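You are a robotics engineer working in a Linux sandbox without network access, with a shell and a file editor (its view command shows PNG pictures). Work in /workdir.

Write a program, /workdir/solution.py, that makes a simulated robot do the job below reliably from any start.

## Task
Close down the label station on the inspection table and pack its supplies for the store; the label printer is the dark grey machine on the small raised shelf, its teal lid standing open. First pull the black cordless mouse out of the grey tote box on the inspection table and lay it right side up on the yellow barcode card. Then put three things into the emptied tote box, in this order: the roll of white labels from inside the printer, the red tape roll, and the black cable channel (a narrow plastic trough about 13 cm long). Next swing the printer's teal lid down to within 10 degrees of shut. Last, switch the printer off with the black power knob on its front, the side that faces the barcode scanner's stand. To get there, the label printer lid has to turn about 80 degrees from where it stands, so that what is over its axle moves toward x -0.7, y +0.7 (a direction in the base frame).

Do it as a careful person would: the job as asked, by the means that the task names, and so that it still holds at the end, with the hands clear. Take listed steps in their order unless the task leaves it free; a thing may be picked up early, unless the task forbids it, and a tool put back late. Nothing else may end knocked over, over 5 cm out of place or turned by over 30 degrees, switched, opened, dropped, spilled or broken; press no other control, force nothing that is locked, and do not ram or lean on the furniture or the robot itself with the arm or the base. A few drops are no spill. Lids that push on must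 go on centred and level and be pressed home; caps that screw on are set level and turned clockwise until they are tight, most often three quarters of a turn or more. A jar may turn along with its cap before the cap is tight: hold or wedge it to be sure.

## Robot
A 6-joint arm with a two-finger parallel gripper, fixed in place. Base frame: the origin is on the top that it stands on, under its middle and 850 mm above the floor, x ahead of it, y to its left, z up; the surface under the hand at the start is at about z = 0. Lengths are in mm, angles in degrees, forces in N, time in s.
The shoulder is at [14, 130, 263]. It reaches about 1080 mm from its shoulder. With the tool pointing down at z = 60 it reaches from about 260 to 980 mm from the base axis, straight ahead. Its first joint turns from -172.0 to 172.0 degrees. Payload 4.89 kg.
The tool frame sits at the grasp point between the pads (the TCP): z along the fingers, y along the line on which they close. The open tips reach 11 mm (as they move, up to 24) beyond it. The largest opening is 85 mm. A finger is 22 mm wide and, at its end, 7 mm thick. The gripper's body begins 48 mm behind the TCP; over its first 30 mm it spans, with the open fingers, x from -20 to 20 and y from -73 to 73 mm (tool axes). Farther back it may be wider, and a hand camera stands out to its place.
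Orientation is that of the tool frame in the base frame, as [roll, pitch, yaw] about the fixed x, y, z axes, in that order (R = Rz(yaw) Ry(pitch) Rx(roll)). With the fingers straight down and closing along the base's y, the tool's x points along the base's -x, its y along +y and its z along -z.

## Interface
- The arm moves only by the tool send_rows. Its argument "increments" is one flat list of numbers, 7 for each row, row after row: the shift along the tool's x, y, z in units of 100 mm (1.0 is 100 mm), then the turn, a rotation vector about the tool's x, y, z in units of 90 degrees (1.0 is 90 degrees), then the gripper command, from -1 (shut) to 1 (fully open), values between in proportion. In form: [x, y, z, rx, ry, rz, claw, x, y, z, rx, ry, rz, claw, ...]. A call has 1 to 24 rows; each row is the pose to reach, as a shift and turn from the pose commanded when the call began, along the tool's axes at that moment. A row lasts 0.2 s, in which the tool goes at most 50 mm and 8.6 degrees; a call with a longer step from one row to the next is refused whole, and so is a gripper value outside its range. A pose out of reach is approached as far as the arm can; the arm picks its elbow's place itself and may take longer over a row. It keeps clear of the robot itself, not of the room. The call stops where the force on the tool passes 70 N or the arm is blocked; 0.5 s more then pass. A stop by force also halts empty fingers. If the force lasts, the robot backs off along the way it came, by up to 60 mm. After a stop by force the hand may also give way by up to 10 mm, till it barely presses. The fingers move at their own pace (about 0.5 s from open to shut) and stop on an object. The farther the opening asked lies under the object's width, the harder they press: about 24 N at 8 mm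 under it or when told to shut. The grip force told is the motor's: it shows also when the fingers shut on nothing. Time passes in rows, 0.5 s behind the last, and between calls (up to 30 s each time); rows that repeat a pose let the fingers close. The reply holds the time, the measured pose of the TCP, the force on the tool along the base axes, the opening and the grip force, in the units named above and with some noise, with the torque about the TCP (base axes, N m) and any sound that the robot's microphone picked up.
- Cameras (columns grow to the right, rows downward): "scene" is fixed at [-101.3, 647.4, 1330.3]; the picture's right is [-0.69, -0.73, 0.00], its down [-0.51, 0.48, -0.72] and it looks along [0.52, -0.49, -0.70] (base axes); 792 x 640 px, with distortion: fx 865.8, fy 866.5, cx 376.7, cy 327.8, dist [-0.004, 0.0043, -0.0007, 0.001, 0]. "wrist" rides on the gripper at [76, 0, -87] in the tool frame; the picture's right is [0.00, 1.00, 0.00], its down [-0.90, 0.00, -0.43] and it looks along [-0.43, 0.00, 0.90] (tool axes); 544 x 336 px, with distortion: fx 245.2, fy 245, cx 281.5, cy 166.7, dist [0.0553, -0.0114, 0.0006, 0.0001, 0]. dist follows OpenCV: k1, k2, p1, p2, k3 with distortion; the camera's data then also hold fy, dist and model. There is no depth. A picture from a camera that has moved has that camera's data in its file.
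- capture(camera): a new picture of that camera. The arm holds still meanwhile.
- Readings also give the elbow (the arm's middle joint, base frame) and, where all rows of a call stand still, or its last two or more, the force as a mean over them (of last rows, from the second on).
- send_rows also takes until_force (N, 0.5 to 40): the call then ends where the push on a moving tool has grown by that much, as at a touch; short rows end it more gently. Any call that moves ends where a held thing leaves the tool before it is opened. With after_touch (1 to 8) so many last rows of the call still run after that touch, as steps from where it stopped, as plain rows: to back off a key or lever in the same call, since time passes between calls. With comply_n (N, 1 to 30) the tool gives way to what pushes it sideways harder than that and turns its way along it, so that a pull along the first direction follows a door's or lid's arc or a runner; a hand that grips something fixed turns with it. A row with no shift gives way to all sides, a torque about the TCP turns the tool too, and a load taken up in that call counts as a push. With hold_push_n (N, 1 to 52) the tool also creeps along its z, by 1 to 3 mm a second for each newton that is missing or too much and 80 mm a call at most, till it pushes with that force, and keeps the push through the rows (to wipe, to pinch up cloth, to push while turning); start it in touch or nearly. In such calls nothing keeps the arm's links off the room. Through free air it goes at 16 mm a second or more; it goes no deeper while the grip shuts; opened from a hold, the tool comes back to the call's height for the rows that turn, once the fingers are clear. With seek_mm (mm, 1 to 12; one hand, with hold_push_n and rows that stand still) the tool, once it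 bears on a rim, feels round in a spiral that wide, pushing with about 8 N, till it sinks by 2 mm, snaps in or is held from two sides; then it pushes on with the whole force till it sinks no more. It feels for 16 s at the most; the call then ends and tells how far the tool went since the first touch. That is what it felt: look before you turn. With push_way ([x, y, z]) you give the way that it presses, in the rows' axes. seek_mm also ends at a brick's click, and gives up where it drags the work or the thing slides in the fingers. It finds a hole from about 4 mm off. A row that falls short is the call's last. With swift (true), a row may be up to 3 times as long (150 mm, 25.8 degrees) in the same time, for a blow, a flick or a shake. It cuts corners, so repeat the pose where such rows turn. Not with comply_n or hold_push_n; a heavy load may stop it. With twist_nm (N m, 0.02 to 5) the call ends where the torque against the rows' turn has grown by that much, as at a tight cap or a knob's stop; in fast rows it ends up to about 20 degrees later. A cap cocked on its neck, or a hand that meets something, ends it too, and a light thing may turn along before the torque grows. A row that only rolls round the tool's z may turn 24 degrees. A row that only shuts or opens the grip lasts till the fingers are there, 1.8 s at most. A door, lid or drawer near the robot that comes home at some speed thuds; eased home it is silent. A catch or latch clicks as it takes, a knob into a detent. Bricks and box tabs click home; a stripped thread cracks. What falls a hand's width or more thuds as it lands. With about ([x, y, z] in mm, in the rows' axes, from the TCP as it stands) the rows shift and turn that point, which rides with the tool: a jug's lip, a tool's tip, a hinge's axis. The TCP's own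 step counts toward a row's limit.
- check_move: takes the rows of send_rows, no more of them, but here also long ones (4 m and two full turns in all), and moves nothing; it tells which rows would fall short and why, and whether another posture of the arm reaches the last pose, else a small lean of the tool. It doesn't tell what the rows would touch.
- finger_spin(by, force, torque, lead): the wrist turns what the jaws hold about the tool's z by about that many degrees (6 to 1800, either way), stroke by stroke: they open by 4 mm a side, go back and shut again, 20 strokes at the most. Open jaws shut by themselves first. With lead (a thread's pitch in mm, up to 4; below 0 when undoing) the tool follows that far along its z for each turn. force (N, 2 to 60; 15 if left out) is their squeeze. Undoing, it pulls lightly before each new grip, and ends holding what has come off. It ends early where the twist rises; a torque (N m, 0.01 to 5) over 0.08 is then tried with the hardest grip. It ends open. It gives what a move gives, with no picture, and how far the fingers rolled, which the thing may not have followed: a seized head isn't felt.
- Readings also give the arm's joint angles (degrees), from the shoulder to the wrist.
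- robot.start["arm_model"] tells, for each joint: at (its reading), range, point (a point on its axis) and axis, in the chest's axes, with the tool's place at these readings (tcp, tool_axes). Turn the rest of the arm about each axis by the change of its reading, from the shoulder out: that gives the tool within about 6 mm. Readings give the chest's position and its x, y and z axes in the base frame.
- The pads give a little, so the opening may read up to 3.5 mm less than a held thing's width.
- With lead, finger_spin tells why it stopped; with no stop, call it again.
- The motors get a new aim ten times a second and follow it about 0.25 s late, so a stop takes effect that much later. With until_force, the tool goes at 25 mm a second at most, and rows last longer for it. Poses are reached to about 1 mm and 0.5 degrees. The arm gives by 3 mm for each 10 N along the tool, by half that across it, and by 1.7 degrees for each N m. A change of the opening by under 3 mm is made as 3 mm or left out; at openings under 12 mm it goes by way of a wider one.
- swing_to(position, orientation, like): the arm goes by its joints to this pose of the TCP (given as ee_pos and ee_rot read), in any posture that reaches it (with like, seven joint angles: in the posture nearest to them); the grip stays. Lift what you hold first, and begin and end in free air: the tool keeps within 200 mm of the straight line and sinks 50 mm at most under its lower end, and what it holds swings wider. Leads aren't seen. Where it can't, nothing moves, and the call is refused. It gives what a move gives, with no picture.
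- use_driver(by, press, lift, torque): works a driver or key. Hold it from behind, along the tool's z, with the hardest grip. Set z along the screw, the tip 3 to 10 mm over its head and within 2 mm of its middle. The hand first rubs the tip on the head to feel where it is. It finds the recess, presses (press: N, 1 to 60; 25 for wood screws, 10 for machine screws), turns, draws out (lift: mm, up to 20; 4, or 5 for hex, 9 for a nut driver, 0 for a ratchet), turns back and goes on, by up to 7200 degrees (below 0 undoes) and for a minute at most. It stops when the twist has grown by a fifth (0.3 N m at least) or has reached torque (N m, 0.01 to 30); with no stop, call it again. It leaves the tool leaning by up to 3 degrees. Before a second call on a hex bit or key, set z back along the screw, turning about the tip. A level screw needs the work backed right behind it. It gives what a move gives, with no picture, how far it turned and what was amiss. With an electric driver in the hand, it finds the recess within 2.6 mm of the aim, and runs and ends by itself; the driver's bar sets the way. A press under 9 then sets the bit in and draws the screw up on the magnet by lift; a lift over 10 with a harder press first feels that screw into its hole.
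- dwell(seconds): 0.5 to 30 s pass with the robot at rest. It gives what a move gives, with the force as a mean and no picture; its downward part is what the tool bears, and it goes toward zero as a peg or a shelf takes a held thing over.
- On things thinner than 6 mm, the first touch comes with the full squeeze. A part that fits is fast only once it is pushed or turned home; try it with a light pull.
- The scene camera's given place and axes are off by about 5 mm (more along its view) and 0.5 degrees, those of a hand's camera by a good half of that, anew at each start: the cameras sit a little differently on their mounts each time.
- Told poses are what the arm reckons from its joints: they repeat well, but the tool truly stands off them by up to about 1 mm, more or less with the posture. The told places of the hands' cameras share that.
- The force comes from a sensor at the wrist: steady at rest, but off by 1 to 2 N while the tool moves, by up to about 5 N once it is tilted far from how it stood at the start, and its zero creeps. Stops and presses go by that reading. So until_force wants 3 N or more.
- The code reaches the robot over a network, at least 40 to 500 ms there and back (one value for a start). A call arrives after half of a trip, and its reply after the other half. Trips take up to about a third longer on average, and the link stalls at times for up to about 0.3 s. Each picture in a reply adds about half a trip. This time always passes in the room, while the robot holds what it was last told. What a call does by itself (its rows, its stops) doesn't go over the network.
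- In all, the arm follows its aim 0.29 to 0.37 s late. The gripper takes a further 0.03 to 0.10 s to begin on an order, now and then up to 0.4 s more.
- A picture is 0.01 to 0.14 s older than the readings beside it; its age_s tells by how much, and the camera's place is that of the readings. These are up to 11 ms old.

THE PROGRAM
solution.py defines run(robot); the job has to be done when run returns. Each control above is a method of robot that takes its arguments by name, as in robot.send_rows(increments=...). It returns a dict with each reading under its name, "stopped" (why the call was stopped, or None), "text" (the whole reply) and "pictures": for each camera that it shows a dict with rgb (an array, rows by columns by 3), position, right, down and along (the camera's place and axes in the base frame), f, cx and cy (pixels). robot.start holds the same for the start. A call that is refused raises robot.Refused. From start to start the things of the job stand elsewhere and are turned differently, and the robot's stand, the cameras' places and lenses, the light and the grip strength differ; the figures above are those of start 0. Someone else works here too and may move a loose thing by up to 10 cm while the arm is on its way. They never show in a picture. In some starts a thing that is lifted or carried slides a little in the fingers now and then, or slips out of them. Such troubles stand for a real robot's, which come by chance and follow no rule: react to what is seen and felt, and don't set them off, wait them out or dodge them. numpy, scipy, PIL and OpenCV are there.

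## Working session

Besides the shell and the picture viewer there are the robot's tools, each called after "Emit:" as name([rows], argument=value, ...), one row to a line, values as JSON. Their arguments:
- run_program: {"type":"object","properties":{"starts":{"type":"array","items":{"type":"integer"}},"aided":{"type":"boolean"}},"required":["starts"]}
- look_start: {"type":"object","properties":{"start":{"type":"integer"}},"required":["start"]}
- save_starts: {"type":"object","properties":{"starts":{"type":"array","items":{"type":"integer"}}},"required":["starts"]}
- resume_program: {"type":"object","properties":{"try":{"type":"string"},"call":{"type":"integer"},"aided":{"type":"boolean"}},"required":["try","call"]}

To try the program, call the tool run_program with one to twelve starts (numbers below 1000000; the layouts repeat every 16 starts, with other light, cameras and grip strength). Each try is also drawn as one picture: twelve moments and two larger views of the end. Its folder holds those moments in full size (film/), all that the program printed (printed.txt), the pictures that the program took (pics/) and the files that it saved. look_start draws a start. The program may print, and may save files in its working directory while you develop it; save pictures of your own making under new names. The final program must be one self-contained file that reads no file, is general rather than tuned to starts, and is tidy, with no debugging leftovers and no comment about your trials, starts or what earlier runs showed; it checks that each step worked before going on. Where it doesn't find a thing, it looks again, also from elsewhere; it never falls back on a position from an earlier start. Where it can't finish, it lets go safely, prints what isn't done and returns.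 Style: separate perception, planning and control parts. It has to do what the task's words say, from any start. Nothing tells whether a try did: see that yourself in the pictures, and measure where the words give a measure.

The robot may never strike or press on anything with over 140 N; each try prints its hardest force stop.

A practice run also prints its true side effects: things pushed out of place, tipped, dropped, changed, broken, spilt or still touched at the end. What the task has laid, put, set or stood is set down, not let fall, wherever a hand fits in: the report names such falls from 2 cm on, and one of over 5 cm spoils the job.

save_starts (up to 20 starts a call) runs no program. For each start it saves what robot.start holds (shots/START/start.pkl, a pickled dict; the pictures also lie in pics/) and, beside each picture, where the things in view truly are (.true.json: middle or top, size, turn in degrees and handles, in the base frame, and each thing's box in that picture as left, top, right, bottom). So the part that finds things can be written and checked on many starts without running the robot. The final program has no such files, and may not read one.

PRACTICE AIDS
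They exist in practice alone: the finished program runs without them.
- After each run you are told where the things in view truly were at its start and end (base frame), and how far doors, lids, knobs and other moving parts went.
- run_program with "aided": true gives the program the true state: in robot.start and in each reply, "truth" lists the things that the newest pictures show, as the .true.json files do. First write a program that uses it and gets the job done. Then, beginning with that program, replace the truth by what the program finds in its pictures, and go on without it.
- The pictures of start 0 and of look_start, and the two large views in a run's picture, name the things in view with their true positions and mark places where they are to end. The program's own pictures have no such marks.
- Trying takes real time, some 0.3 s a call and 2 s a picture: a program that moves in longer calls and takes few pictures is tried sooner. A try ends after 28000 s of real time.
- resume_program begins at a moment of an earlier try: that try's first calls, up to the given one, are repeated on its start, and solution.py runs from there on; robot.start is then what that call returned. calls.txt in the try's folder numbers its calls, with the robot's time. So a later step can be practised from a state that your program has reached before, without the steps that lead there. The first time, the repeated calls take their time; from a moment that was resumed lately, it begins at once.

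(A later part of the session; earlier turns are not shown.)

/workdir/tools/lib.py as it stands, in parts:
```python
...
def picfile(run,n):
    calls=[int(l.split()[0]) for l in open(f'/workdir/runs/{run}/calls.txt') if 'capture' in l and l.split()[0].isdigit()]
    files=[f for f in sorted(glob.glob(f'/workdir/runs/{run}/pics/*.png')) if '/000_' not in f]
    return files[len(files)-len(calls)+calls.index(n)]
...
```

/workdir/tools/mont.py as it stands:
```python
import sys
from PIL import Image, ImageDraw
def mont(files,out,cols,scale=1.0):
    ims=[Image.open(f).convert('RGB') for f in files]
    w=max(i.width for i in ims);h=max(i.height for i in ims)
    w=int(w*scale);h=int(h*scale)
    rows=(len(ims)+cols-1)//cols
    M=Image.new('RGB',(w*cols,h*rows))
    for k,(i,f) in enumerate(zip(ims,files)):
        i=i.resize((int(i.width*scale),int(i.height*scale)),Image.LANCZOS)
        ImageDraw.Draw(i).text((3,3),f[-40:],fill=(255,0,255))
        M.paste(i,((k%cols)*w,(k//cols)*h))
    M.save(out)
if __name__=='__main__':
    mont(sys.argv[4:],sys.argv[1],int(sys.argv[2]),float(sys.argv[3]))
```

Emit:
run_program(starts=[100,101,102,103,104,105,106,108,109,110,113,114], aided=true)

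```text
start 100: the program ran to its end; ended at 609 s after 187 calls; force stops 0; side effects: tape roll was dropped, not set down; tape roll was let fall 10 cm into its place; picture: runs/021_start100/film.png
truly, at the start (base frame, mm): cordless mouse middle [445.0, -50.0, 21.0], turned 135.0 degrees; route card middle [520.0, -351.0, 0.0], turned 24.0 degrees; label roll middle [831.0, -32.0, 324.0], turned -135.0 degrees; order 4107 tote box top [445.0, -50.0, 4.0], turned 135.0 degrees; tape roll middle [395.0, -274.0, 10.0], turned -102.0 degrees; cable channel middle [760.0, -325.0, 12.0], turned -36.0 degrees; label printer lid middle [856.0, -57.0, 493.0], turned to 85.0 degrees (shut 0.0, open 85.0); label printer power switch middle [667.0, 33.0, 240.0], turned to 90.0 degrees (shut 0.0, open 90.0)
truly, at the end (base frame, mm): label roll middle [518.0, -119.0, 44.0], turned -135.0 degrees; order 4107 tote box top [450.0, -52.0, 4.0], turned 135.0 degrees; tape roll middle [387.0, -3.0, 14.0], turned -159.0 degrees; cable channel middle [393.0, -11.0, 35.0], turned 74.0 degrees; label printer lid middle [856.0, -57.0, 493.0], turned to 85.0 degrees (shut 0.0, open 85.0); label printer power switch middle [667.0, 33.0, 240.0], turned to 90.0 degrees (shut 0.0, open 90.0); label printer print button middle [656.0, 16.0, 315.0], slid to -0.0 (shut 0.0, open 5.0); tote box middle [450.0, -52.0, 50.0], turned 135.0 degrees; grey holder clamp middle [338.0, -194.0, 41.0], turned to 0.0 degrees (shut 0.0, open 90.0); barcode scanner middle [546.0, 323.0, 194.0], turned -170.0 degrees; harness connector middle [214.0, -86.0, 11.0], turned 62.0 degrees
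truly, parts that move: label printer lid turns from 0 (shut) to 85 (open) degrees: 85 at the start, 85 to 85 on the way, 85 at the end; label printer power switch turns from 0 (shut) to 90 (open) degrees: 90 at the start, 90 to 90 on the way, 90 at the end; label printer print button slides from 0 (shut) to 5 (open) mm: -0 at the start, -0 to -0 on the way, -0 at the end; grey holder clamp turns from 0 (shut) to 90 (open) degrees: 0 at the start, 0 to 0 on the way, 0 at the end; blue holder clamp turns from 0 (shut) to 90 (open) degrees: 0 at the start, 0 to 0 on the way, 0 at the end
mouse ok; roll ok; tape ok; channel ok
[] calls 187 wall 1699 cpu 150

start 101: the program ran to its end; ended at 788 s after 209 calls; force stops 0; side effects: label roll was dropped, not set down; tape roll was dropped, not set down; label roll was let fall 39 cm into its place; tape roll was let fall 12 cm into its place; picture: runs/021_start101/film.png
truly, at the start (base frame, mm): cordless mouse middle [445.0, 21.0, 21.0], turned 135.0 degrees; route card middle [264.0, -301.0, 0.0], turned -35.0 degrees; label roll middle [831.0, 39.0, 324.0], turned -135.0 degrees; order 4107 tote box top [445.0, 21.0, 4.0], turned 135.0 degrees; tape roll middle [816.0, -191.0, 10.0], turned 170.0 degrees; cable channel middle [899.0, -379.0, 12.0], turned -61.0 degrees; label printer lid middle [856.0, 13.0, 493.0], turned to 85.0 degrees (shut 0.0, open 85.0); label printer power switch middle [667.0, 104.0, 240.0], turned to 90.0 degrees (shut 0.0, open 90.0); label printer print button middle [656.0, 86.0, 315.0], slid to -0.0 (shut 0.0, open 5.0); barcode scanner middle [546.0, 394.0, 194.0], turned -170.0 degrees
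truly, at the end (base frame, mm): cordless mouse middle [266.0, -303.0, 18.0], turned 55.0 degrees; route card middle [265.0, -301.0, 0.0], turned -35.0 degrees; label roll middle [585.0, 367.0, 51.0], turned -76.0 degrees; order 4107 tote box top [445.0, 21.0, 4.0], turned 135.0 degrees; tape roll middle [378.0, 74.0, 14.0], turned -151.0 degrees; cable channel middle [445.0, 19.0, 16.0], turned -105.0 degrees; label printer lid middle [856.0, 13.0, 493.0], turned to 85.0 degrees (shut 0.0, open 85.0); label printer power switch middle [667.0, 104.0, 240.0], turned to 90.0 degrees (shut 0.0, open 90.0); label printer print button middle [656.0, 86.0, 315.0], slid to -0.0 (shut 0.0, open 5.0); tote box middle [445.0, 21.0, 50.0], turned 135.0 degrees; grey holder clamp middle [338.0, -123.0, 41.0], turned to 0.0 degrees (shut 0.0, open 90.0); harness connector middle [214.0, -16.0, 11.0], turned 62.0 degrees; barcode scanner middle [546.0, 394.0, 194.0], turned -170.0 degrees
truly, parts that move: label printer lid turns from 0 (shut) to 85 (open) degrees: 85 at the start, 85 to 85 on the way, 85 at the end; label printer power switch turns from 0 (shut) to 90 (open) degrees: 90 at the start, 90 to 90 on the way, 90 at the end; label printer print button slides from 0 (shut) to 5 (open) mm: -0 at the start, -0 to -0 on the way, -0 at the end; grey holder clamp turns from 0 (shut) to 90 (open) degrees: 0 at the start, 0 to 0 on the way, 0 at the end; blue holder clamp turns from 0 (shut) to 90 (open) degrees: 0 at the start, 0 to 0 on the way, 0 at the end
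mouse ok; roll FAILED the label roll was not found; tape ok; channel ok
[] calls 209 wall 2843 cpu 258

start 102: the program ran to its end; ended at 468 s after 148 calls; force stops 0; side effects: label roll was dropped, not set down; channel was dropped, not set down; label roll was let fall 13 cm into its place; cable channel was let fall 8 cm into its place; picture: runs/021_start102/film.png
truly, at the start (base frame, mm): cordless mouse middle [445.0, -50.0, 21.0], turned 135.0 degrees; route card middle [358.0, -287.0, 0.0], turned -136.0 degrees; label roll middle [831.0, -32.0, 324.0], turned -135.0 degrees; order 4107 tote box top [445.0, -50.0, 4.0], turned 135.0 degrees; tape roll middle [676.0, -171.0, 10.0], turned -159.0 degrees; cable channel middle [902.0, -353.0, 12.0], turned 152.0 degrees; label printer lid middle [856.0, -57.0, 493.0], turned to 85.0 degrees (shut 0.0, open 85.0); label printer power switch middle [667.0, 33.0, 240.0], turned to 90.0 degrees (shut 0.0, open 90.0)
truly, at the end (base frame, mm): cordless mouse middle [360.0, -290.0, 18.0], turned 134.0 degrees; route card middle [358.0, -287.0, 0.0], turned -136.0 degrees; label roll middle [504.0, -110.0, 43.0], turned -135.0 degrees; order 4107 tote box top [445.0, -50.0, 4.0], turned 135.0 degrees; tape roll middle [392.0, 17.0, 14.0], turned -97.0 degrees; cable channel middle [435.0, -51.0, 16.0], turned 15.0 degrees; label printer lid middle [856.0, -57.0, 493.0], turned to 85.0 degrees (shut 0.0, open 85.0); label printer power switch middle [667.0, 33.0, 240.0], turned to 90.0 degrees (shut 0.0, open 90.0); label printer print button middle [656.0, 16.0, 315.0], slid to -0.0 (shut 0.0, open 5.0); tote box middle [445.0, -50.0, 50.0], turned 135.0 degrees; grey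 holder clamp middle [338.0, -194.0, 41.0], turned to 0.0 degrees (shut 0.0, open 90.0); harness connector middle [214.0, -86.0, 11.0], turned 62.0 degrees
truly, parts that move: label printer lid turns from 0 (shut) to 85 (open) degrees: 85 at the start, 85 to 85 on the way, 85 at the end; label printer power switch turns from 0 (shut) to 90 (open) degrees: 90 at the start, 90 to 90 on the way, 90 at the end; label printer print button slides from 0 (shut) to 5 (open) mm: -0 at the start, -0 to -0 on the way, -0 at the end; grey holder clamp turns from 0 (shut) to 90 (open) degrees: 0 at the start, 0 to 0 on the way, 0 at the end
mouse ok; roll ok; tape ok; channel ok
[] calls 148 wall 1318 cpu 116

start 103: the program ran to its end; ended at 546 s after 183 calls; force stops 0; side effects: mouse was dropped, not set down; tape roll was let fall 5 cm into its place; picture: runs/021_start103/film.png
truly, at the start (base frame, mm): cordless mouse middle [300.0, 380.0, 21.0], turned -180.0 degrees; route card middle [513.0, 123.0, 0.0], turned 30.0 degrees; label roll middle [560.0, 665.0, 324.0], turned -90.0 degrees; order 4107 tote box top [300.0, 380.0, 4.0], turned -180.0 degrees; tape roll middle [654.0, 314.0, 10.0], turned -75.0 degrees; cable channel middle [837.0, 467.0, 12.0], turned -87.0 degrees; label printer lid middle [596.0, 665.0, 493.0], turned to 85.0 degrees (shut 0.0, open 85.0); label printer power switch middle [398.0, 595.0, 240.0], turned to 90.0 degrees (shut 0.0, open 90.0)
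truly, at the end (base frame, mm): cordless mouse middle [513.0, 123.0, 18.0], turned 120.0 degrees; route card middle [513.0, 123.0, 0.0], turned 31.0 degrees; label roll middle [337.0, 393.0, 43.0], turned -117.0 degrees; order 4107 tote box top [300.0, 380.0, 4.0], turned 180.0 degrees; tape roll middle [425.0, 402.0, 38.0], turned -93.0 degrees; cable channel middle [270.0, 382.0, 16.0], turned -61.0 degrees; label printer lid middle [596.0, 665.0, 493.0], turned to 85.0 degrees (shut 0.0, open 85.0); label printer power switch middle [398.0, 595.0, 240.0], turned to 90.0 degrees (shut 0.0, open 90.0); label printer print button middle [403.0, 575.0, 315.0], slid to -0.0 (shut 0.0, open 5.0); tote box middle [300.0, 380.0, 50.0], turned 180.0 degrees; grey holder clamp middle [326.0, 202.0, 41.0], turned to 0.0 degrees (shut 0.0, open 90.0); barcode scanner middle [108.0, 714.0, 194.0], turned -125.0 degrees; harness connector middle [162.0, 190.0, 11.0], turned 107.0 degrees
truly, parts that move: label printer lid turns from 0 (shut) to 85 (open) degrees: 85 at the start, 85 to 85 on the way, 85 at the end; label printer power switch turns from 0 (shut) to 90 (open) degrees: 90 at the start, 90 to 90 on the way, 90 at the end; label printer print button slides from 0 (shut) to 5 (open) mm: -0 at the start, -0 to -0 on the way, -0 at the end; grey holder clamp turns from 0 (shut) to 90 (open) degrees: 0 at the start, 0 to 0 on the way, 0 at the end; blue holder clamp turns from 0 (shut) to 90 (open) degrees: 0 at the start, 0 to 0 on the way, 0 at the end
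mouse ok; roll ok; tape FAILED the red tape roll was not found; channel ok
[] calls 183 wall 1805 cpu 136

start 104: the program ran to its end; ended at 529 s after 165 calls; force stops 0; side effects: channel was dropped, not set down; mouse was dropped, not set down; picture: runs/021_start104/film.png
truly, at the start (base frame, mm): cordless mouse middle [445.0, 21.0, 21.0], turned 135.0 degrees; route card middle [347.0, -211.0, 0.0], turned -17.0 degrees; label roll middle [831.0, 39.0, 324.0], turned -135.0 degrees; order 4107 tote box top [445.0, 21.0, 4.0], turned 135.0 degrees; tape roll middle [728.0, -265.0, 10.0], turned 101.0 degrees; cable channel middle [826.0, -170.0, 12.0], turned 179.0 degrees; label printer lid middle [856.0, 13.0, 493.0], turned to 85.0 degrees (shut 0.0, open 85.0); label printer power switch middle [667.0, 104.0, 240.0], turned to 90.0 degrees (shut 0.0, open 90.0)
truly, at the end (base frame, mm): cordless mouse middle [353.0, -218.0, 18.0], turned 103.0 degrees; route card middle [347.0, -211.0, 0.0], turned -17.0 degrees; label roll middle [507.0, -42.0, 44.0], turned -135.0 degrees; order 4107 tote box top [445.0, 21.0, 4.0], turned 135.0 degrees; tape roll middle [392.0, 89.0, 14.0], turned 93.0 degrees; cable channel middle [445.0, 21.0, 16.0], turned 15.0 degrees; label printer lid middle [856.0, 13.0, 493.0], turned to 85.0 degrees (shut 0.0, open 85.0); label printer power switch middle [667.0, 104.0, 240.0], turned to 90.0 degrees (shut 0.0, open 90.0); label printer print button middle [656.0, 86.0, 315.0], slid to -0.0 (shut 0.0, open 5.0); tote box middle [445.0, 21.0, 50.0], turned 135.0 degrees; grey holder clamp middle [338.0, -123.0, 41.0], turned to 0.0 degrees (shut 0.0, open 90.0); harness connector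 middle [214.0, -16.0, 11.0], turned 62.0 degrees; barcode scanner middle [546.0, 394.0, 194.0], turned -170.0 degrees
truly, parts that move: label printer lid turns from 0 (shut) to 85 (open) degrees: 85 at the start, 85 to 85 on the way, 85 at the end; label printer power switch turns from 0 (shut) to 90 (open) degrees: 90 at the start, 90 to 90 on the way, 90 at the end; label printer print button slides from 0 (shut) to 5 (open) mm: -0 at the start, -0 to -0 on the way, -0 at the end; grey holder clamp turns from 0 (shut) to 90 (open) degrees: 0 at the start, 0 to 0 on the way, 0 at the end; blue holder clamp turns from 0 (shut) to 90 (open) degrees: 0 at the start, 0 to 0 on the way, 0 at the end
mouse ok; roll ok; tape ok; channel ok
[] calls 165 wall 1659 cpu 137

start 105: the program ran to its end; ended at 689 s after 193 calls; force stops 0; side effects: label roll was dropped, not set down; channel was dropped, not set down; label roll was let fall 53 cm into its place; cable channel was let fall 6 cm into its place; picture: runs/021_start105/film.png
truly, at the start (base frame, mm): cordless mouse middle [330.0, -300.0, 21.0], turned 90.0 degrees; route card middle [101.0, -447.0, 0.0], turned 34.0 degrees; label roll middle [615.0, -560.0, 324.0], turned -180.0 degrees; order 4107 tote box top [330.0, -300.0, 4.0], turned 90.0 degrees; tape roll middle [222.0, -578.0, 10.0], turned 26.0 degrees; cable channel middle [286.0, -659.0, 12.0], turned -176.0 degrees; label printer lid middle [615.0, -596.0, 493.0], turned to 85.0 degrees (shut 0.0, open 85.0); label printer power switch middle [545.0, -398.0, 240.0], turned to 90.0 degrees (shut 0.0, open 90.0)
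truly, at the end (base frame, mm): cordless mouse middle [100.0, -445.0, 18.0], turned 124.0 degrees; route card middle [101.0, -447.0, 0.0], turned 34.0 degrees; label roll middle [491.0, -146.0, 30.0], turned -115.0 degrees; order 4107 tote box top [328.0, -299.0, 4.0], turned 91.0 degrees; tape roll middle [317.0, -217.0, 14.0], turned 24.0 degrees; cable channel middle [328.0, -300.0, 16.0], turned -150.0 degrees; label printer lid middle [615.0, -596.0, 493.0], turned to 85.0 degrees (shut 0.0, open 85.0); label printer power switch middle [545.0, -398.0, 240.0], turned to 90.0 degrees (shut 0.0, open 90.0); label printer print button middle [525.0, -403.0, 315.0], slid to -0.0 (shut 0.0, open 5.0); tote box middle [328.0, -299.0, 50.0], turned 91.0 degrees; grey holder clamp middle [152.0, -326.0, 41.0], turned to 0.0 degrees (shut 0.0, open 90.0); harness connector middle [140.0, -162.0, 11.0], turned 17.0 degrees; barcode scanner middle [665.0, -107.0, 194.0], turned 145.0 degrees
truly, parts that move: label printer lid turns from 0 (shut) to 85 (open) degrees: 85 at the start, 85 to 85 on the way, 85 at the end; label printer power switch turns from 0 (shut) to 90 (open) degrees: 90 at the start, 90 to 90 on the way, 90 at the end; label printer print button slides from 0 (shut) to 5 (open) mm: -0 at the start, -0 to -0 on the way, -0 at the end; grey holder clamp turns from 0 (shut) to 90 (open) degrees: 0 at the start, 0 to 0 on the way, 0 at the end; blue holder clamp turns from 0 (shut) to 90 (open) degrees: 0 at the start, 0 to 0 on the way, 0 at the end; scanner trigger slides from 0 (shut) to 5 (open) mm: -0 at the start, -0 to -0 on the way, -0 at the end
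mouse ok; roll FAILED the label roll was not found; tape ok; channel ok
[] calls 193 wall 2528 cpu 284

start 106: the program ran to its end; ended at 585 s after 155 calls; force stops 1, the hardest at 70 N; side effects: label roll was let fall 5 cm into its place; picture: runs/021_start106/film.png
truly, at the start (base frame, mm): cordless mouse middle [516.0, 21.0, 21.0], turned 135.0 degrees; route card middle [481.0, -279.0, 0.0], turned -3.0 degrees; label roll middle [902.0, 39.0, 324.0], turned -135.0 degrees; order 4107 tote box top [516.0, 21.0, 4.0], turned 135.0 degrees; tape roll middle [869.0, -243.0, 10.0], turned -38.0 degrees; cable channel middle [745.0, -258.0, 12.0], turned -139.0 degrees; label printer lid middle [927.0, 13.0, 493.0], turned to 85.0 degrees (shut 0.0, open 85.0); label printer power switch middle [738.0, 104.0, 240.0], turned to 90.0 degrees (shut 0.0, open 90.0)
truly, at the end (base frame, mm): cordless mouse middle [481.0, -279.0, 18.0], turned 87.0 degrees; route card middle [481.0, -279.0, 0.0], turned -3.0 degrees; label roll middle [574.0, -43.0, 43.0], turned -135.0 degrees; order 4107 tote box top [516.0, 21.0, 4.0], turned 135.0 degrees; tape roll middle [508.0, 93.0, 14.0], turned 34.0 degrees; cable channel middle [476.0, 19.0, 16.0], turned 166.0 degrees; label printer lid middle [927.0, 13.0, 493.0], turned to 85.0 degrees (shut 0.0, open 85.0); label printer power switch middle [738.0, 104.0, 240.0], turned to 90.0 degrees (shut 0.0, open 90.0); label printer print button middle [727.0, 86.0, 315.0], slid to -0.0 (shut 0.0, open 5.0); tote box middle [516.0, 21.0, 50.0], turned 135.0 degrees; grey holder clamp middle [409.0, -123.0, 41.0], turned to 0.0 degrees (shut 0.0, open 90.0); barcode scanner middle [617.0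, 394.0, 194.0], turned -170.0 degrees; harness connector middle [284.0, -16.0, 11.0], turned 62.0 degrees
truly, parts that move: label printer lid turns from 0 (shut) to 85 (open) degrees: 85 at the start, 85 to 85 on the way, 85 at the end; label printer power switch turns from 0 (shut) to 90 (open) degrees: 90 at the start, 90 to 90 on the way, 90 at the end; label printer print button slides from 0 (shut) to 5 (open) mm: -0 at the start, -0 to -0 on the way, -0 at the end; grey holder clamp turns from 0 (shut) to 90 (open) degrees: 0 at the start, 0 to 0 on the way, 0 at the end; blue holder clamp turns from 0 (shut) to 90 (open) degrees: 0 at the start, 0 to 0 on the way, 0 at the end
mouse ok; roll ok; tape ok; channel ok
['stops so far: 1, the hardest at 70 N'] calls 155 wall 1651 cpu 195

start 108: the program ran to its end; ended at 752 s after 208 calls; force stops 0; side effects: mouse was dropped, not set down; label roll was dropped, not set down; tape roll was dropped, not set down; label roll was let fall 11 cm into its place; tape roll was let fall 7 cm into its place; picture: runs/021_start108/film.png
truly, at the start (base frame, mm): cordless mouse middle [445.0, -50.0, 21.0], turned 135.0 degrees; route card middle [347.0, -401.0, 0.0], turned 138.0 degrees; label roll middle [831.0, -32.0, 324.0], turned -135.0 degrees; order 4107 tote box top [445.0, -50.0, 4.0], turned 135.0 degrees; tape roll middle [648.0, -236.0, 10.0], turned -50.0 degrees; cable channel middle [825.0, -295.0, 12.0], turned -150.0 degrees; label printer lid middle [856.0, -57.0, 493.0], turned to 85.0 degrees (shut 0.0, open 85.0); label printer power switch middle [667.0, 33.0, 240.0], turned to 90.0 degrees (shut 0.0, open 90.0)
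truly, at the end (base frame, mm): route card middle [373.0, -393.0, 0.0], turned 143.0 degrees; label roll middle [508.0, -105.0, 43.0], turned -136.0 degrees; order 4107 tote box top [446.0, -49.0, 4.0], turned 135.0 degrees; tape roll middle [393.0, 18.0, 14.0], turned 8.0 degrees; cable channel middle [607.0, -229.0, 12.0], turned 147.0 degrees; label printer lid middle [856.0, -57.0, 493.0], turned to 85.0 degrees (shut 0.0, open 85.0); label printer power switch middle [667.0, 33.0, 240.0], turned to 90.0 degrees (shut 0.0, open 90.0); tote box middle [446.0, -49.0, 50.0], turned 135.0 degrees; label printer print button middle [656.0, 16.0, 315.0], slid to -0.0 (shut 0.0, open 5.0); grey holder clamp middle [338.0, -194.0, 41.0], turned to 0.0 degrees (shut 0.0, open 90.0); harness branch middle [473.0, -504.0, 9.0]; parts bin middle [898.0, -50.0, 55.0], turned -125.0 degrees; connector housing middle [552.0, -580.0, 11.0], turned 137.0 degrees; tape roll middle [751.0, -616.0, 10.0], turned 135.0 degrees
truly, parts that move: label printer lid turns from 0 (shut) to 85 (open) degrees: 85 at the start, 85 to 85 on the way, 85 at the end; label printer power switch turns from 0 (shut) to 90 (open) degrees: 90 at the start, 90 to 90 on the way, 90 at the end; label printer print button slides from 0 (shut) to 5 (open) mm: -0 at the start, -0 to -0 on the way, -0 at the end; grey holder clamp turns from 0 (shut) to 90 (open) degrees: 0 at the start, 0 to 0 on the way, 0 at the end; blue holder clamp turns from 0 (shut) to 90 (open) degrees: 0 at the start, 0 to 0 on the way, 0 at the end
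mouse ok; roll ok; tape ok; channel FAILED the cable channel could not be brought to the tote box (it kept being lost)
[] calls 208 wall 2619 cpu 248

start 109: the program ran to its end; ended at 555 s after 163 calls; force stops 0; side effects: none; picture: runs/021_start109/film.png
truly, at the start (base frame, mm): cordless mouse middle [445.0, -50.0, 21.0], turned 135.0 degrees; route card middle [565.0, -407.0, 0.0], turned 105.0 degrees; label roll middle [831.0, -32.0, 324.0], turned -135.0 degrees; order 4107 tote box top [445.0, -50.0, 4.0], turned 135.0 degrees; tape roll middle [680.0, -162.0, 10.0], turned -59.0 degrees; cable channel middle [856.0, -250.0, 12.0], turned -169.0 degrees; label printer lid middle [856.0, -57.0, 493.0], turned to 85.0 degrees (shut 0.0, open 85.0); label printer power switch middle [667.0, 33.0, 240.0], turned to 90.0 degrees (shut 0.0, open 90.0)
truly, at the end (base frame, mm): cordless mouse middle [566.0, -406.0, 18.0], turned -165.0 degrees; route card middle [565.0, -407.0, 0.0], turned 106.0 degrees; label roll middle [487.0, -91.0, 44.0], turned -135.0 degrees; order 4107 tote box top [445.0, -50.0, 4.0], turned 135.0 degrees; tape roll middle [393.0, 17.0, 14.0], turned -31.0 degrees; cable channel middle [399.0, 10.0, 35.0], turned 16.0 degrees; label printer lid middle [856.0, -57.0, 493.0], turned to 85.0 degrees (shut 0.0, open 85.0); label printer power switch middle [667.0, 33.0, 240.0], turned to 90.0 degrees (shut 0.0, open 90.0); label printer print button middle [656.0, 16.0, 315.0], slid to -0.0 (shut 0.0, open 5.0); tote box middle [445.0, -50.0, 50.0], turned 135.0 degrees; grey holder clamp middle [338.0, -194.0, 41.0], turned to 0.0 degrees (shut 0.0, open 90.0); barcode scanner middle [546.0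, 323.0, 194.0], turned -170.0 degrees; harness connector middle [214.0, -86.0, 11.0], turned 62.0 degrees
truly, parts that move: label printer lid turns from 0 (shut) to 85 (open) degrees: 85 at the start, 85 to 85 on the way, 85 at the end; label printer power switch turns from 0 (shut) to 90 (open) degrees: 90 at the start, 90 to 90 on the way, 90 at the end; label printer print button slides from 0 (shut) to 5 (open) mm: -0 at the start, -0 to -0 on the way, -0 at the end; grey holder clamp turns from 0 (shut) to 90 (open) degrees: 0 at the start, 0 to 0 on the way, 0 at the end; blue holder clamp turns from 0 (shut) to 90 (open) degrees: 0 at the start, 0 to 0 on the way, 0 at the end
mouse ok; roll ok; tape ok; channel ok
[] calls 163 wall 1622 cpu 113

start 110: the program ran to its end; ended at 623 s after 180 calls; force stops 0; side effects: label roll was dropped, not set down; channel was dropped, not set down; label roll was let fall 9 cm into its place; cable channel was let fall 16 cm into its place; picture: runs/021_start110/film.png
truly, at the start (base frame, mm): cordless mouse middle [445.0, 21.0, 21.0], turned 135.0 degrees; route card middle [614.0, -307.0, 0.0], turned -130.0 degrees; label roll middle [831.0, 39.0, 324.0], turned -135.0 degrees; order 4107 tote box top [445.0, 21.0, 4.0], turned 135.0 degrees; tape roll middle [724.0, -133.0, 10.0], turned 49.0 degrees; cable channel middle [848.0, -257.0, 12.0], turned 164.0 degrees; label printer lid middle [856.0, 13.0, 493.0], turned to 85.0 degrees (shut 0.0, open 85.0); label printer power switch middle [667.0, 104.0, 240.0], turned to 90.0 degrees (shut 0.0, open 90.0); label printer print button middle [656.0, 86.0, 315.0], slid to -0.0 (shut 0.0, open 5.0); barcode scanner middle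 [546.0, 394.0, 194.0], turned -170.0 degrees
truly, at the end (base frame, mm): cordless mouse middle [614.0, -308.0, 18.0], turned 140.0 degrees; route card middle [614.0, -307.0, 0.0], turned -130.0 degrees; label roll middle [504.0, -37.0, 43.0], turned -135.0 degrees; order 4107 tote box top [445.0, 21.0, 4.0], turned 135.0 degrees; tape roll middle [411.0, 98.0, 14.0], turned 88.0 degrees; label printer lid middle [856.0, 13.0, 493.0], turned to 85.0 degrees (shut 0.0, open 85.0); label printer power switch middle [667.0, 104.0, 240.0], turned to 90.0 degrees (shut 0.0, open 90.0); harness connector middle [559.0, -629.0, 17.0], turned 45.0 degrees; blue holder clamp middle [338.0, -575.0, 41.0], turned to 0.0 degrees (shut 0.0, open 90.0); connector housing middle [552.0, -509.0, 11.0], turned 137.0 degrees; harness connector middle [219.0, -686.0, 11.0], turned 36.0 degrees; harness branch middle [289.0, -890.0, 6.0]; harness branch middle [473.0, -433.0, 9.0]; connector housing middle [163.0, -856.0, 11.0], turned -74.0 degrees; tape roll middle [751.0, -545.0, 10.0], turned 135.0 degrees; harness connector middle [686.0, -446.0, 17.0], turned 0.0 degrees
truly, parts that move: label printer lid turns from 0 (shut) to 85 (open) degrees: 85 at the start, 85 to 85 on the way, 85 at the end; label printer power switch turns from 0 (shut) to 90 (open) degrees: 90 at the start, 90 to 90 on the way, 90 at the end; label printer print button slides from 0 (shut) to 5 (open) mm: -0 at the start, -0 to -0 on the way, -0 at the end; grey holder clamp turns from 0 (shut) to 90 (open) degrees: 0 at the start, 0 to 0 on the way, 0 at the end; blue holder clamp turns from 0 (shut) to 90 (open) degrees: 0 at the start, 0 to 0 on the way, 0 at the end
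mouse ok; roll ok; tape ok; channel FAILED the cable channel was not found
[] calls 180 wall 1835 cpu 141

start 113: the program ran to its end; ended at 416 s after 125 calls; force stops 0; side effects: channel was dropped, not set down; tape roll was dropped, not set down; tape roll was let fall 8 cm into its place; cable channel was let fall 22 cm into its place; picture: runs/021_start113/film.png
truly, at the start (base frame, mm): cordless mouse middle [300.0, 330.0, 21.0], turned 180.0 degrees; route card middle [404.0, 6.0, 0.0], turned -108.0 degrees; label roll middle [560.0, 615.0, 324.0], turned -90.0 degrees; order 4107 tote box top [300.0, 330.0, 4.0], turned 180.0 degrees; tape roll middle [596.0, 212.0, 10.0], turned -55.0 degrees; cable channel middle [674.0, 374.0, 12.0], turned 119.0 degrees; label printer lid middle [597.0, 615.0, 493.0], turned to 85.0 degrees (shut 0.0, open 85.0); label printer power switch middle [398.0, 545.0, 240.0], turned to 90.0 degrees (shut 0.0, open 90.0)
truly, at the end (base frame, mm): cordless mouse middle [404.0, 6.0, 18.0], turned 162.0 degrees; route card middle [404.0, 6.0, 0.0], turned -108.0 degrees; label roll middle [383.0, 329.0, 43.0], turned -89.0 degrees; order 4107 tote box top [300.0, 330.0, 4.0], turned 180.0 degrees; tape roll middle [216.0, 320.0, 14.0], turned -52.0 degrees; cable channel middle [355.0, 384.0, 16.0], turned 175.0 degrees; label printer lid middle [597.0, 615.0, 493.0], turned to 85.0 degrees (shut 0.0, open 85.0); label printer power switch middle [398.0, 545.0, 240.0], turned to 90.0 degrees (shut 0.0, open 90.0); label printer print button middle [403.0, 525.0, 315.0], slid to -0.0 (shut 0.0, open 5.0); tote box middle [300.0, 330.0, 50.0], turned 180.0 degrees; grey holder clamp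 middle [326.0, 152.0, 41.0], turned to 0.0 degrees (shut 0.0, open 90.0); harness connector middle [162.0, 140.0, 11.0], turned 107.0 degrees; parts bin middle [620.0, 650.0, 55.0], turned -80.0 degrees; barcode scanner middle [108.0, 664.0, 194.0], turned -125.0 degrees
truly, parts that move: label printer lid turns from 0 (shut) to 85 (open) degrees: 85 at the start, 85 to 85 on the way, 85 at the end; label printer power switch turns from 0 (shut) to 90 (open) degrees: 90 at the start, 90 to 90 on the way, 90 at the end; label printer print button slides from 0 (shut) to 5 (open) mm: -0 at the start, -0 to -0 on the way, -0 at the end; grey holder clamp turns from 0 (shut) to 90 (open) degrees: 0 at the start, 0 to 0 on the way, 0 at the end; blue holder clamp turns from 0 (shut) to 90 (open) degrees: 0 at the start, 0 to 0 on the way, 0 at the end
mouse ok; roll ok; tape ok; channel ok
[] calls 125 wall 1150 cpu 92

start 114: the program ran to its end; ended at 748 s after 213 calls; force stops 0; side effects: channel was dropped, not set down; cable channel was let fall 18 cm into its place; picture: runs/021_start114/film.png
truly, at the start (base frame, mm): cordless mouse middle [330.0, -250.0, 21.0], turned 90.0 degrees; route card middle [94.0, -495.0, 0.0], turned 52.0 degrees; label roll middle [615.0, -510.0, 324.0], turned -180.0 degrees; order 4107 tote box top [330.0, -250.0, 4.0], turned 90.0 degrees; tape roll middle [372.0, -472.0, 10.0], turned -94.0 degrees; cable channel middle [373.0, -653.0, 12.0], turned 93.0 degrees; label printer lid middle [615.0, -546.0, 493.0], turned to 85.0 degrees (shut 0.0, open 85.0); label printer power switch middle [545.0, -348.0, 240.0], turned to 90.0 degrees (shut 0.0, open 90.0)
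truly, at the end (base frame, mm): cordless mouse middle [107.0, -497.0, 18.0], turned 97.0 degrees; route card middle [94.0, -495.0, 0.0], turned 52.0 degrees; label roll middle [326.0, -338.0, 43.0], turned -171.0 degrees; order 4107 tote box top [330.0, -252.0, 4.0], turned 90.0 degrees; tape roll middle [330.0, -148.0, 14.0], turned -94.0 degrees; cable channel middle [339.0, -258.0, 16.0], turned 150.0 degrees; label printer lid middle [615.0, -546.0, 493.0], turned to 85.0 degrees (shut 0.0, open 85.0); label printer power switch middle [545.0, -348.0, 240.0], turned to 90.0 degrees (shut 0.0, open 90.0); label printer print button middle [525.0, -353.0, 315.0], slid to -0.0 (shut 0.0, open 5.0); tote box middle [330.0, -252.0, 50.0], turned 90.0 degrees; grey holder clamp middle [152.0, -276.0, 41.0], turned to 0.0 degrees (shut 0.0, open 90.0); harness connector middle [140.0, -112.0, 11.0], turned 17.0 degrees; barcode scanner middle [664.0, -58.0, 194.0], turned 145.0 degrees
truly, parts that move: label printer lid turns from 0 (shut) to 85 (open) degrees: 85 at the start, 85 to 85 on the way, 85 at the end; label printer power switch turns from 0 (shut) to 90 (open) degrees: 90 at the start, 90 to 90 on the way, 90 at the end; label printer print button slides from 0 (shut) to 5 (open) mm: -0 at the start, -0 to -0 on the way, -0 at the end; grey holder clamp turns from 0 (shut) to 90 (open) degrees: 0 at the start, 0 to 0 on the way, 0 at the end; blue holder clamp turns from 0 (shut) to 90 (open) degrees: 0 at the start, 0 to 0 on the way, 0 at the end
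mouse ok; roll ok; tape ok; channel ok
[] calls 213 wall 2251 cpu 192
```

```bash
cd /workdir && cat > tools/seg.sh <<'E'
#!/bin/bash
# usage: seg.sh run from to [width] : condensed log between two calls
awk -v a=$2 -v b=$3 '{n=substr($1,2)+0} n>=a&&n<=b' /workdir/runs/$1/log.txt | grep -v "picture\|clutter\|_send t=[0-9]* n=[0-9]*  ([^)]*) err=[0-2]\.[0-9] F=[^]]*] gap=[0-9.]*   0.0s" | sed "s/stopped in row/SR/; s/the force on the tool changed by as much as was asked; t/F/; s/_send //; s/until_force/uf/; s/F=\[[^]]*\]//; s/np.float64//g; s/ [0-9.]*s$//; s/,t0)/)/g; s/sightings //" | cut -c1-${4:-130}
E
chmod +x tools/seg.sh; for d in runs/021*; do echo "== $(basename $d)"; grep -h "DROP\|left the tool\|FAILED\|plan_pick None\|slide_out [a-z ]* True\|set_down False\|still_there [a-z ]* False\|NO ROUTE" $d/log.txt | sed 's/np.float64//g; s/ [0-9.]*s$//; s/_send.*(\(.*\)|.*left the tool.*/SLIP \1/' | cut -c1-60 | tr '\n' ';' | cut -c1-700; echo; done
```

```text
== 021_start100
[27] DROP mouse at (6.1,-447.4,38.5|69,t10);[44] DROP label roll at (-44.2,-3.4,379.9|-1,t46);[61] SLIP -170.6,-284.1,232.5;[96] DROP red tape roll at (-342.4,-294.6,138.3|-150,t10);[144] DROP cable channel at (-222.5,-272.2,187.4|-63,t11);[151] plan_pick None;[157] slide_out cable channel True;[166] slide_out cable channel True;

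== 021_start101
[26] DROP mouse at (-159.5,-640.3,84.6|-169,t10);[57] SLIP -62.4,-4.1,418.8;[70] DROP label roll at (-200.0,-90.0,480.0|0,t67);[117] FAILED roll the label roll was not found;[132] DROP red tape roll at (-342.3,-276.3,154.6|150,t10);[173] SLIP 325.1,-242.2,155.9;[185] DROP cable channel at (294.4,-230.8,192.1|-38,t0);RESULT mouse ok; roll FAILED the label roll was not found; t;

== 021_start102
[24] DROP mouse at (-100.6,-494.7,216.8|-106,t32);[62] DROP label roll at (-177.9,-286.8,203.8|0,t0);[98] DROP red tape roll at (-344.0,-278.8,36.5|-30,t20);[123] DROP cable channel at (-277.7,-312.9,107.8|60,t10);

== 021_start103
[26] DROP mouse at (-35.1,-546.0,166.6|-146,t12);[57] DROP label roll at (-55.2,-2.0,398.0|2,t56);[90] DROP red tape roll at (-138.1,-264.5,169.8|-58,t10);[121] FAILED tape the red tape roll was not found;[136] DROP cable channel at (-194.5,-302.6,204.1|69,t12);[146] plan_pick None;[153] slide_out cable channel True;[157] plan_pick None;[162] slide_out cable channel True;RESULT mouse ok; roll ok; tape FAILED the red tape roll was ;

== 021_start104
[21] SLIP -260.7,-282.0,163.4;[36] DROP mouse at (-238.7,-298.2,166.2|87,t10);[71] DROP label roll at (-60.1,-1.5,413.7|-0,t61);[109] DROP red tape roll at (-343.5,-275.3,39.5|-30,t10);[111] SLIP -340.8,-274.5,48.3;[142] DROP cable channel at (-8.9,-238.5,261.1|-180,t3);

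== 021_start105
[23] DROP mouse at (-239.1,-325.6,172.3|-82,t15);[38] SLIP -258.0,-311.6,152.9;[72] DROP label roll at (-265.7,-168.8,572.3|2,t64);[107] FAILED roll the label roll was not found;[110] still_there tote box False q=(0.41, (0.68), array([6.3;[122] DROP red tape roll at (-257.3,-298.5,171.3|-150,t10);[169] DROP cable channel at (-251.5,-306.3,88.8|120,t0);RESULT mouse ok; roll FAILED the label roll was not found; t;

== 021_start106
[23] DROP mouse at (-15.7,-486.0,224.1|-126,t35);[60] DROP label roll at (-176.1,-286.6,128.9|0,t0);[99] DROP red tape roll at (-343.0,-277.2,39.5|150,t10);[119] DROP cable channel at (-231.0,-304.4,170.5|63,t10);[126] plan_pick None;[132] slide_out cable channel True;

== 021_start108
[24] DROP mouse at (-115.8,-614.7,196.6|-88,t24);[63] DROP label roll at (-175.7,-284.9,186.5|0,t0);[98] DROP red tape roll at (-342.2,-276.3,102.4|-30,t10);[134] DROP cable channel at (-93.7,-284.4,271.8|59,t20);[139] plan_pick None;[145] slide_out cable channel True;[170] slide_out cable channel True;[191] slide_out cable channel True;[208] FAILED channel the cable channel could not be brought ;RESULT mouse ok; roll ok; tape ok; channel FAILED the cable ;

== 021_start109
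[29] DROP mouse at (-197.1,-309.5,175.0|-74,t14);[62] DROP label roll at (-49.2,-2.3,386.7|0,t50);[96] DROP red tape roll at (-16.0,-233.4,108.4|-90,t20);[131] DROP cable channel at (104.4,-243.3,503.0|-104,t28);[137] plan_pick None;[143] slide_out cable channel True;

== 021_start110
[22] DROP mouse at (-27.6,-288.5,208.4|-97,t20);[60] DROP label roll at (-177.7,-285.8,168.9|-0,t0);[92] SLIP 44.6,-213.6,56.8;[104] DROP red tape roll at (44.7,-214.1,30.5|-90,t20);[140] DROP cable channel at (141.2,-268.1,218.3|111,t11);[180] FAILED channel the cable channel was not found;RESULT mouse ok; roll ok; tape ok; channel FAILED the cable ;

== 021_start113
[30] DROP mouse at (-157.5,-607.2,22.5|-107,t10);[44] DROP label roll at (-54.0,-1.8,397.0|1,t55);[78] DROP red tape roll at (-343.7,-293.8,160.5|-150,t10);[112] DROP cable channel at (-117.4,-231.1,269.5|-132,t3);[119] plan_pick None;[121] plan_pick None;

== 021_start114
[23] SLIP -200.6,-334.5,175.3;[35] DROP mouse at (-230.7,-311.2,52.6|-84,t20);[62] slide_out mouse True;[92] DROP label roll at (-53.3,-1.2,397.0|0,t55);[127] DROP red tape roll at (-309.2,-273.0,167.3|135,t20);[165] DROP cable channel at (-151.1,-272.2,266.2|90,t6);[172] plan_pick None;[178] slide_out cable channel True;[182] plan_pick None;[187] slide_out cable channel True;
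```

```bash
cd /workdir && tools/seg.sh 021_start108 134 175; echo; tools/seg.sh 021_start110 140 152; echo; grep -h "leant\|passed 70\|70 N" runs/021_start106/log.txt | cut -c1-250; tools/seg.sh 021_start106 119 140
```

```text
[134] DROP cable channel at (-93.7,-284.4,271.8|59,t20)
[139] cable channel (-23.5,-153.3,0.0|12)1.00/1.0 (-74.0,-163.6,0.0|12)0.58/0.8 (-0.4,-148.4,0.0|12)0.33/1.0
[139] plan_pick None
[142] t=482 n=18 {'uf': 8} (-17.7,-160.9,56.2|20,t42) err=0.7  gap=0.0  
[143] t=484 n=21 {'uf': 4} (-17.5,-161.0,48.2|20,t42) err=30.6  gap=0.0 SR 7: Fh 
[144] t=489 n=19 {'hold_push_n': 5, 'push_way': [-0.33545156975025503, 0.5773936577596901, 0.7443714182657577]} (-17.9,-266.0,47.2
[145] slide_out cable channel True
[147] cable channel (-24.0,-262.2,0.0|12)0.94/1.0 (-20.7,-261.6,0.0|12)0.92/1.0 (-67.6,-271.1,0.0|12)0.44/0.8
[147] plan_pick cable channel tilt 0 cost 9.2 (-3.2,-259.1,25.7|-168,t4) False
[148] plan_pick cable channel tilt 0 cost 9.2 (-3.2,-259.1,25.7|-168,t4) False
[150] still_there tote box True q=(1.0, (0.07), array([2.9, 0.3]))
[150] cable channel (-23.0,-262.1,-0.0|12)0.42/1.0 (-23.0,-262.1,0.0|12)0.42/1.0 (-69.4,-271.6,-0.0|12)0.42/0.8
[150] plan_pick cable channel tilt 0 cost 8.5 (-3.4,-258.0,24.8|-168) False
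[152] still_there tote box True q=(1.0, (0.07), array([3.8, 0.1]))
[152] cable channel (-71.5,-272.1,-0.0|12)0.44/0.8 (-23.1,-262.2,0.0|12)0.42/1.0 (-23.0,-262.2,-0.0|12)0.42/1.0
[154] cable channel (-23.6,-262.1,0.0|12)0.99/1.0 (-20.5,-261.5,0.0|12)0.96/1.0 (-74.7,-272.8,0.0|12)0.40/0.8
[154] plan_pick cable channel tilt 0 cost 9.0 (-2.8,-259.0,25.7|-168,t4) False
[154] plan_pick cable channel tilt 0 cost 9.0 (-2.8,-259.0,25.7|-168,t4) False
[156] still_there tote box True q=(0.73, (0.07), array([0.6, 0.4]))
[156] cable channel (-69.6,-271.6,-0.0|12)0.42/0.8 (-23.2,-262.1,-0.0|12)0.42/1.0 (-23.2,-262.1,0.0|12)0.42/1.0
[156] plan_pick cable channel tilt 0 cost 8.4 (-2.8,-259.0,25.7|-168,t4) False
[158] still_there tote box True q=(0.84, (0.07), array([0.8, 0.3]))
[158] cable channel (-69.3,-271.2,-0.0|12)0.43/0.8 (-22.9,-261.7,-0.0|11)0.42/1.0 (-22.9,-261.8,0.0|12)0.42/1.0
[160] cable channel (-24.3,-262.3,0.0|11)0.72/1.0 (-24.3,-262.3,0.0|11)0.72/1.0 (-76.0,-272.8,0.0|12)0.46/0.7
[161] cable channel (-29.9,-257.8,0.0|12)0.89/0.6 (-29.9,-257.8,0.0|12)0.89/0.6 (-29.9,-257.8,0.0|12)0.89/0.6
[163] cable channel (-25.3,-262.0,0.0|12)0.96/1.0 (-25.3,-262.0,0.0|12)0.96/1.0 (-55.4,-268.2,0.0|12)0.46/0.9
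[163] plan_pick cable channel tilt 0 cost 9.5 (-4.8,-257.8,24.8|-168) False
[167] t=573 n=18 {'uf': 8} (-25.9,-262.3,54.2|-139) err=0.7  gap=0.0  
[168] t=575 n=21 {'uf': 4} (-25.9,-262.3,48.0|-139) err=32.0  gap=0.0 SR 6: Fh 
[169] t=578 n=6 {'hold_push_n': 5, 'push_way': [0.0017453283658983088, 0.0017453257076118804, 0.9999969538288951]} (0.6,-276.7,48.
[170] slide_out cable channel True
[172] cable channel (0.7,-276.1,0.0|12)0.91/1.0 (3.5,-275.8,0.0|12)0.91/1.0 (-13.0,-279.0,0.0|12)0.33/1.0
[172] plan_pick cable channel tilt 0 cost 6.1 (21.2,-271.9,24.8|-168) False
[173] plan_pick cable channel tilt 0 cost 6.1 (21.2,-271.9,24.8|-168) False
[175] still_there tote box True q=(0.0, (0.0), array([0., 0.]))
[175] cable channel (1.7,-276.6,0.0|12)0.43/1.0 (1.7,-276.6,-0.0|12)0.43/1.0 (-19.7,-281.0,-0.0|12)0.31/1.0
[175] plan_pick cable channel tilt 0 cost 5.5 (21.2,-271.9,24.8|-168) False

[140] DROP cable channel at (141.2,-268.1,218.3|111,t11)
[145] cable channel (-116.8,-261.5,0.0|81)0.55/0.5 (178.8,-129.2,0.0|63)0.38/0.7 (175.7,-135.3,0.0|63)0.31/0.7
[146] cable channel (227.1,-474.3,0.0|41)0.50/1.0 (194.7,-501.9,0.0|39)0.41/1.0 (-146.8,-768.8,0.0|41)0.27/0.6
[148] cable channel (181.5,-124.2,0.0|63)0.37/1.0 (209.8,-68.0,0.0|63)0.38/0.6 (191.3,-104.8,0.0|63)0.18/0.8
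[150] cable channel (211.1,-471.3,0.0|36)0.32/0.9 (218.3,-454.7,0.0|45)0.32/0.9 (257.3,-434.4,0.0|40)0.31/0.6
[152] cable channel (185.4,-135.4,0.0|62)0.60/0.5 (187.0,-131.8,0.0|63)0.58/0.5 (-117.6,-249.8,0.0|93)0.20/0.5

[101] _send t=353 n=3  (-341.7,-277.5,45.1|151,t10) err=5.5 F=[0.8, 0.5, -0.3] gap=36.0 stopped in row 2: the force on the tool passed its limit at 70 N (the readi  0.0s
[119] DROP cable channel at (-231.0,-304.4,170.5|63,t10)
[124] cable channel (-335.5,-317.7,4.0|148)0.96/1.0 (-52.5,-681.8,0.0|42)0.49/0.9 (-26.2,-657.8,0.0|40)0.35/0.9
[126] tote box (-260.0,-286.0,0.0|0)0.97/0.9 (-260.0,-286.0,0.0|0)0.97/0.9 (-259.9,-281.5,0.0|2)0.92/0.9
[126] plan_pick None
[129] t=497 n=18 {'uf': 8} (-336.0,-318.1,57.8|118) err=0.6  gap=0.0  
[130] t=500 n=20 {'uf': 4} (-335.8,-317.9,46.2|118) err=26.2  gap=0.0 SR 8: Fh 
[131] t=503 n=11 {'hold_push_n': 5, 'push_way': [0.0017453283658983095, 0.00349064609865885, 0.9999923845803574]} (-280.8,-318.0,4
[132] slide_out cable channel True
[134] cable channel (-279.1,-317.2,4.0|-32)0.96/1.0 (-279.1,-317.2,4.0|148)0.96/1.0 (-347.7,-211.2,4.0|0)0.71/0.7
[136] tote box (-260.2,-287.0,0.0|1)0.96/0.9 (-260.0,-285.8,0.0|0)0.96/0.9 (-260.0,-285.8,0.0|0)0.96/0.9
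[136] plan_pick cable channel tilt 10 cost 14.5 (-299.0,-304.9,30.4|-32,t10) False
[137] plan_pick cable channel tilt 10 cost 14.5 (-299.0,-304.9,30.4|-32,t10) False
[140] still_there tote box True q=(1.0, (0.43), array([1.2, 1. ]))
[140] cable channel (-279.1,-318.3,4.0|149)0.93/1.0 (-279.1,-318.3,4.0|-31)0.93/1.0 (-299.3,-286.7,4.0|117)0.49/0.8
[140] plan_pick cable channel tilt 10 cost 12.3 (-299.1,-306.1,30.4|-31,t10) False
```

```bash
cd /workdir && sed -n '/^\[98\]/,/^\[104\]/p' runs/021_start106/log.txt | cut -c1-160 | head; cat > /tmp/m.py <<'E'
import sys;sys.path.insert(0,'/workdir/tools')
from lib import picfile
from mont import mont
import re
def first(run,after,k=0):
    return [int(l[1:l.index(']')]) for l in open(f'/workdir/runs/{run}/log.txt') if 'picture wrist' in l and int(l[1:l.index(']')])>=after][k]
L=[a.split(':') for a in sys.argv[3:]]
mont([picfile(r,first(r,int(n))) for r,n in L],'/workdir/view/a.png',int(sys.argv[1]),float(sys.argv[2]))
E
cp /tmp/m.py tools/multi.py; python3 tools/multi.py 3 1.1 021_start108:150 021_start108:154 021_start110:145 021_start110:148 021_start103:92 021_start105:74 021_start113:119 021_start101:72 021_start106:104
```

```text
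[98] picture wrist eye (-401.7,-244.9,262.6|60,t16) 0.0s
[98] still_there tote box True q=(0.92, np.float64(0.45), array([1.4, 0. ])) 0.1s
[99] DROP red tape roll at (-343.0,-277.2,39.5|150,t10)
[101] _send t=353 n=3  (-341.7,-277.5,45.1|151,t10) err=5.5 F=[0.8, 0.5, -0.3] gap=36.0 stopped in row 2: the force on the tool passed its limit at 70 N (the re
[102] _send t=355 n=3  (-341.9,-277.3,45.5|151,t10) err=0.5 F=[0.6, 0.9, -0.1] gap=80.0   0.0s
[103] _send t=357 n=7  (-343.1,-277.1,79.1|150,t10) err=0.4 F=[0.6, 0.3, -0.5] gap=80.0   0.0s
[104] _send t=359 n=6  (-342.5,-277.5,161.1|150,t10) err=0.8 F=[0.1, 1.1, 0.0] gap=80.0   0.0s
```

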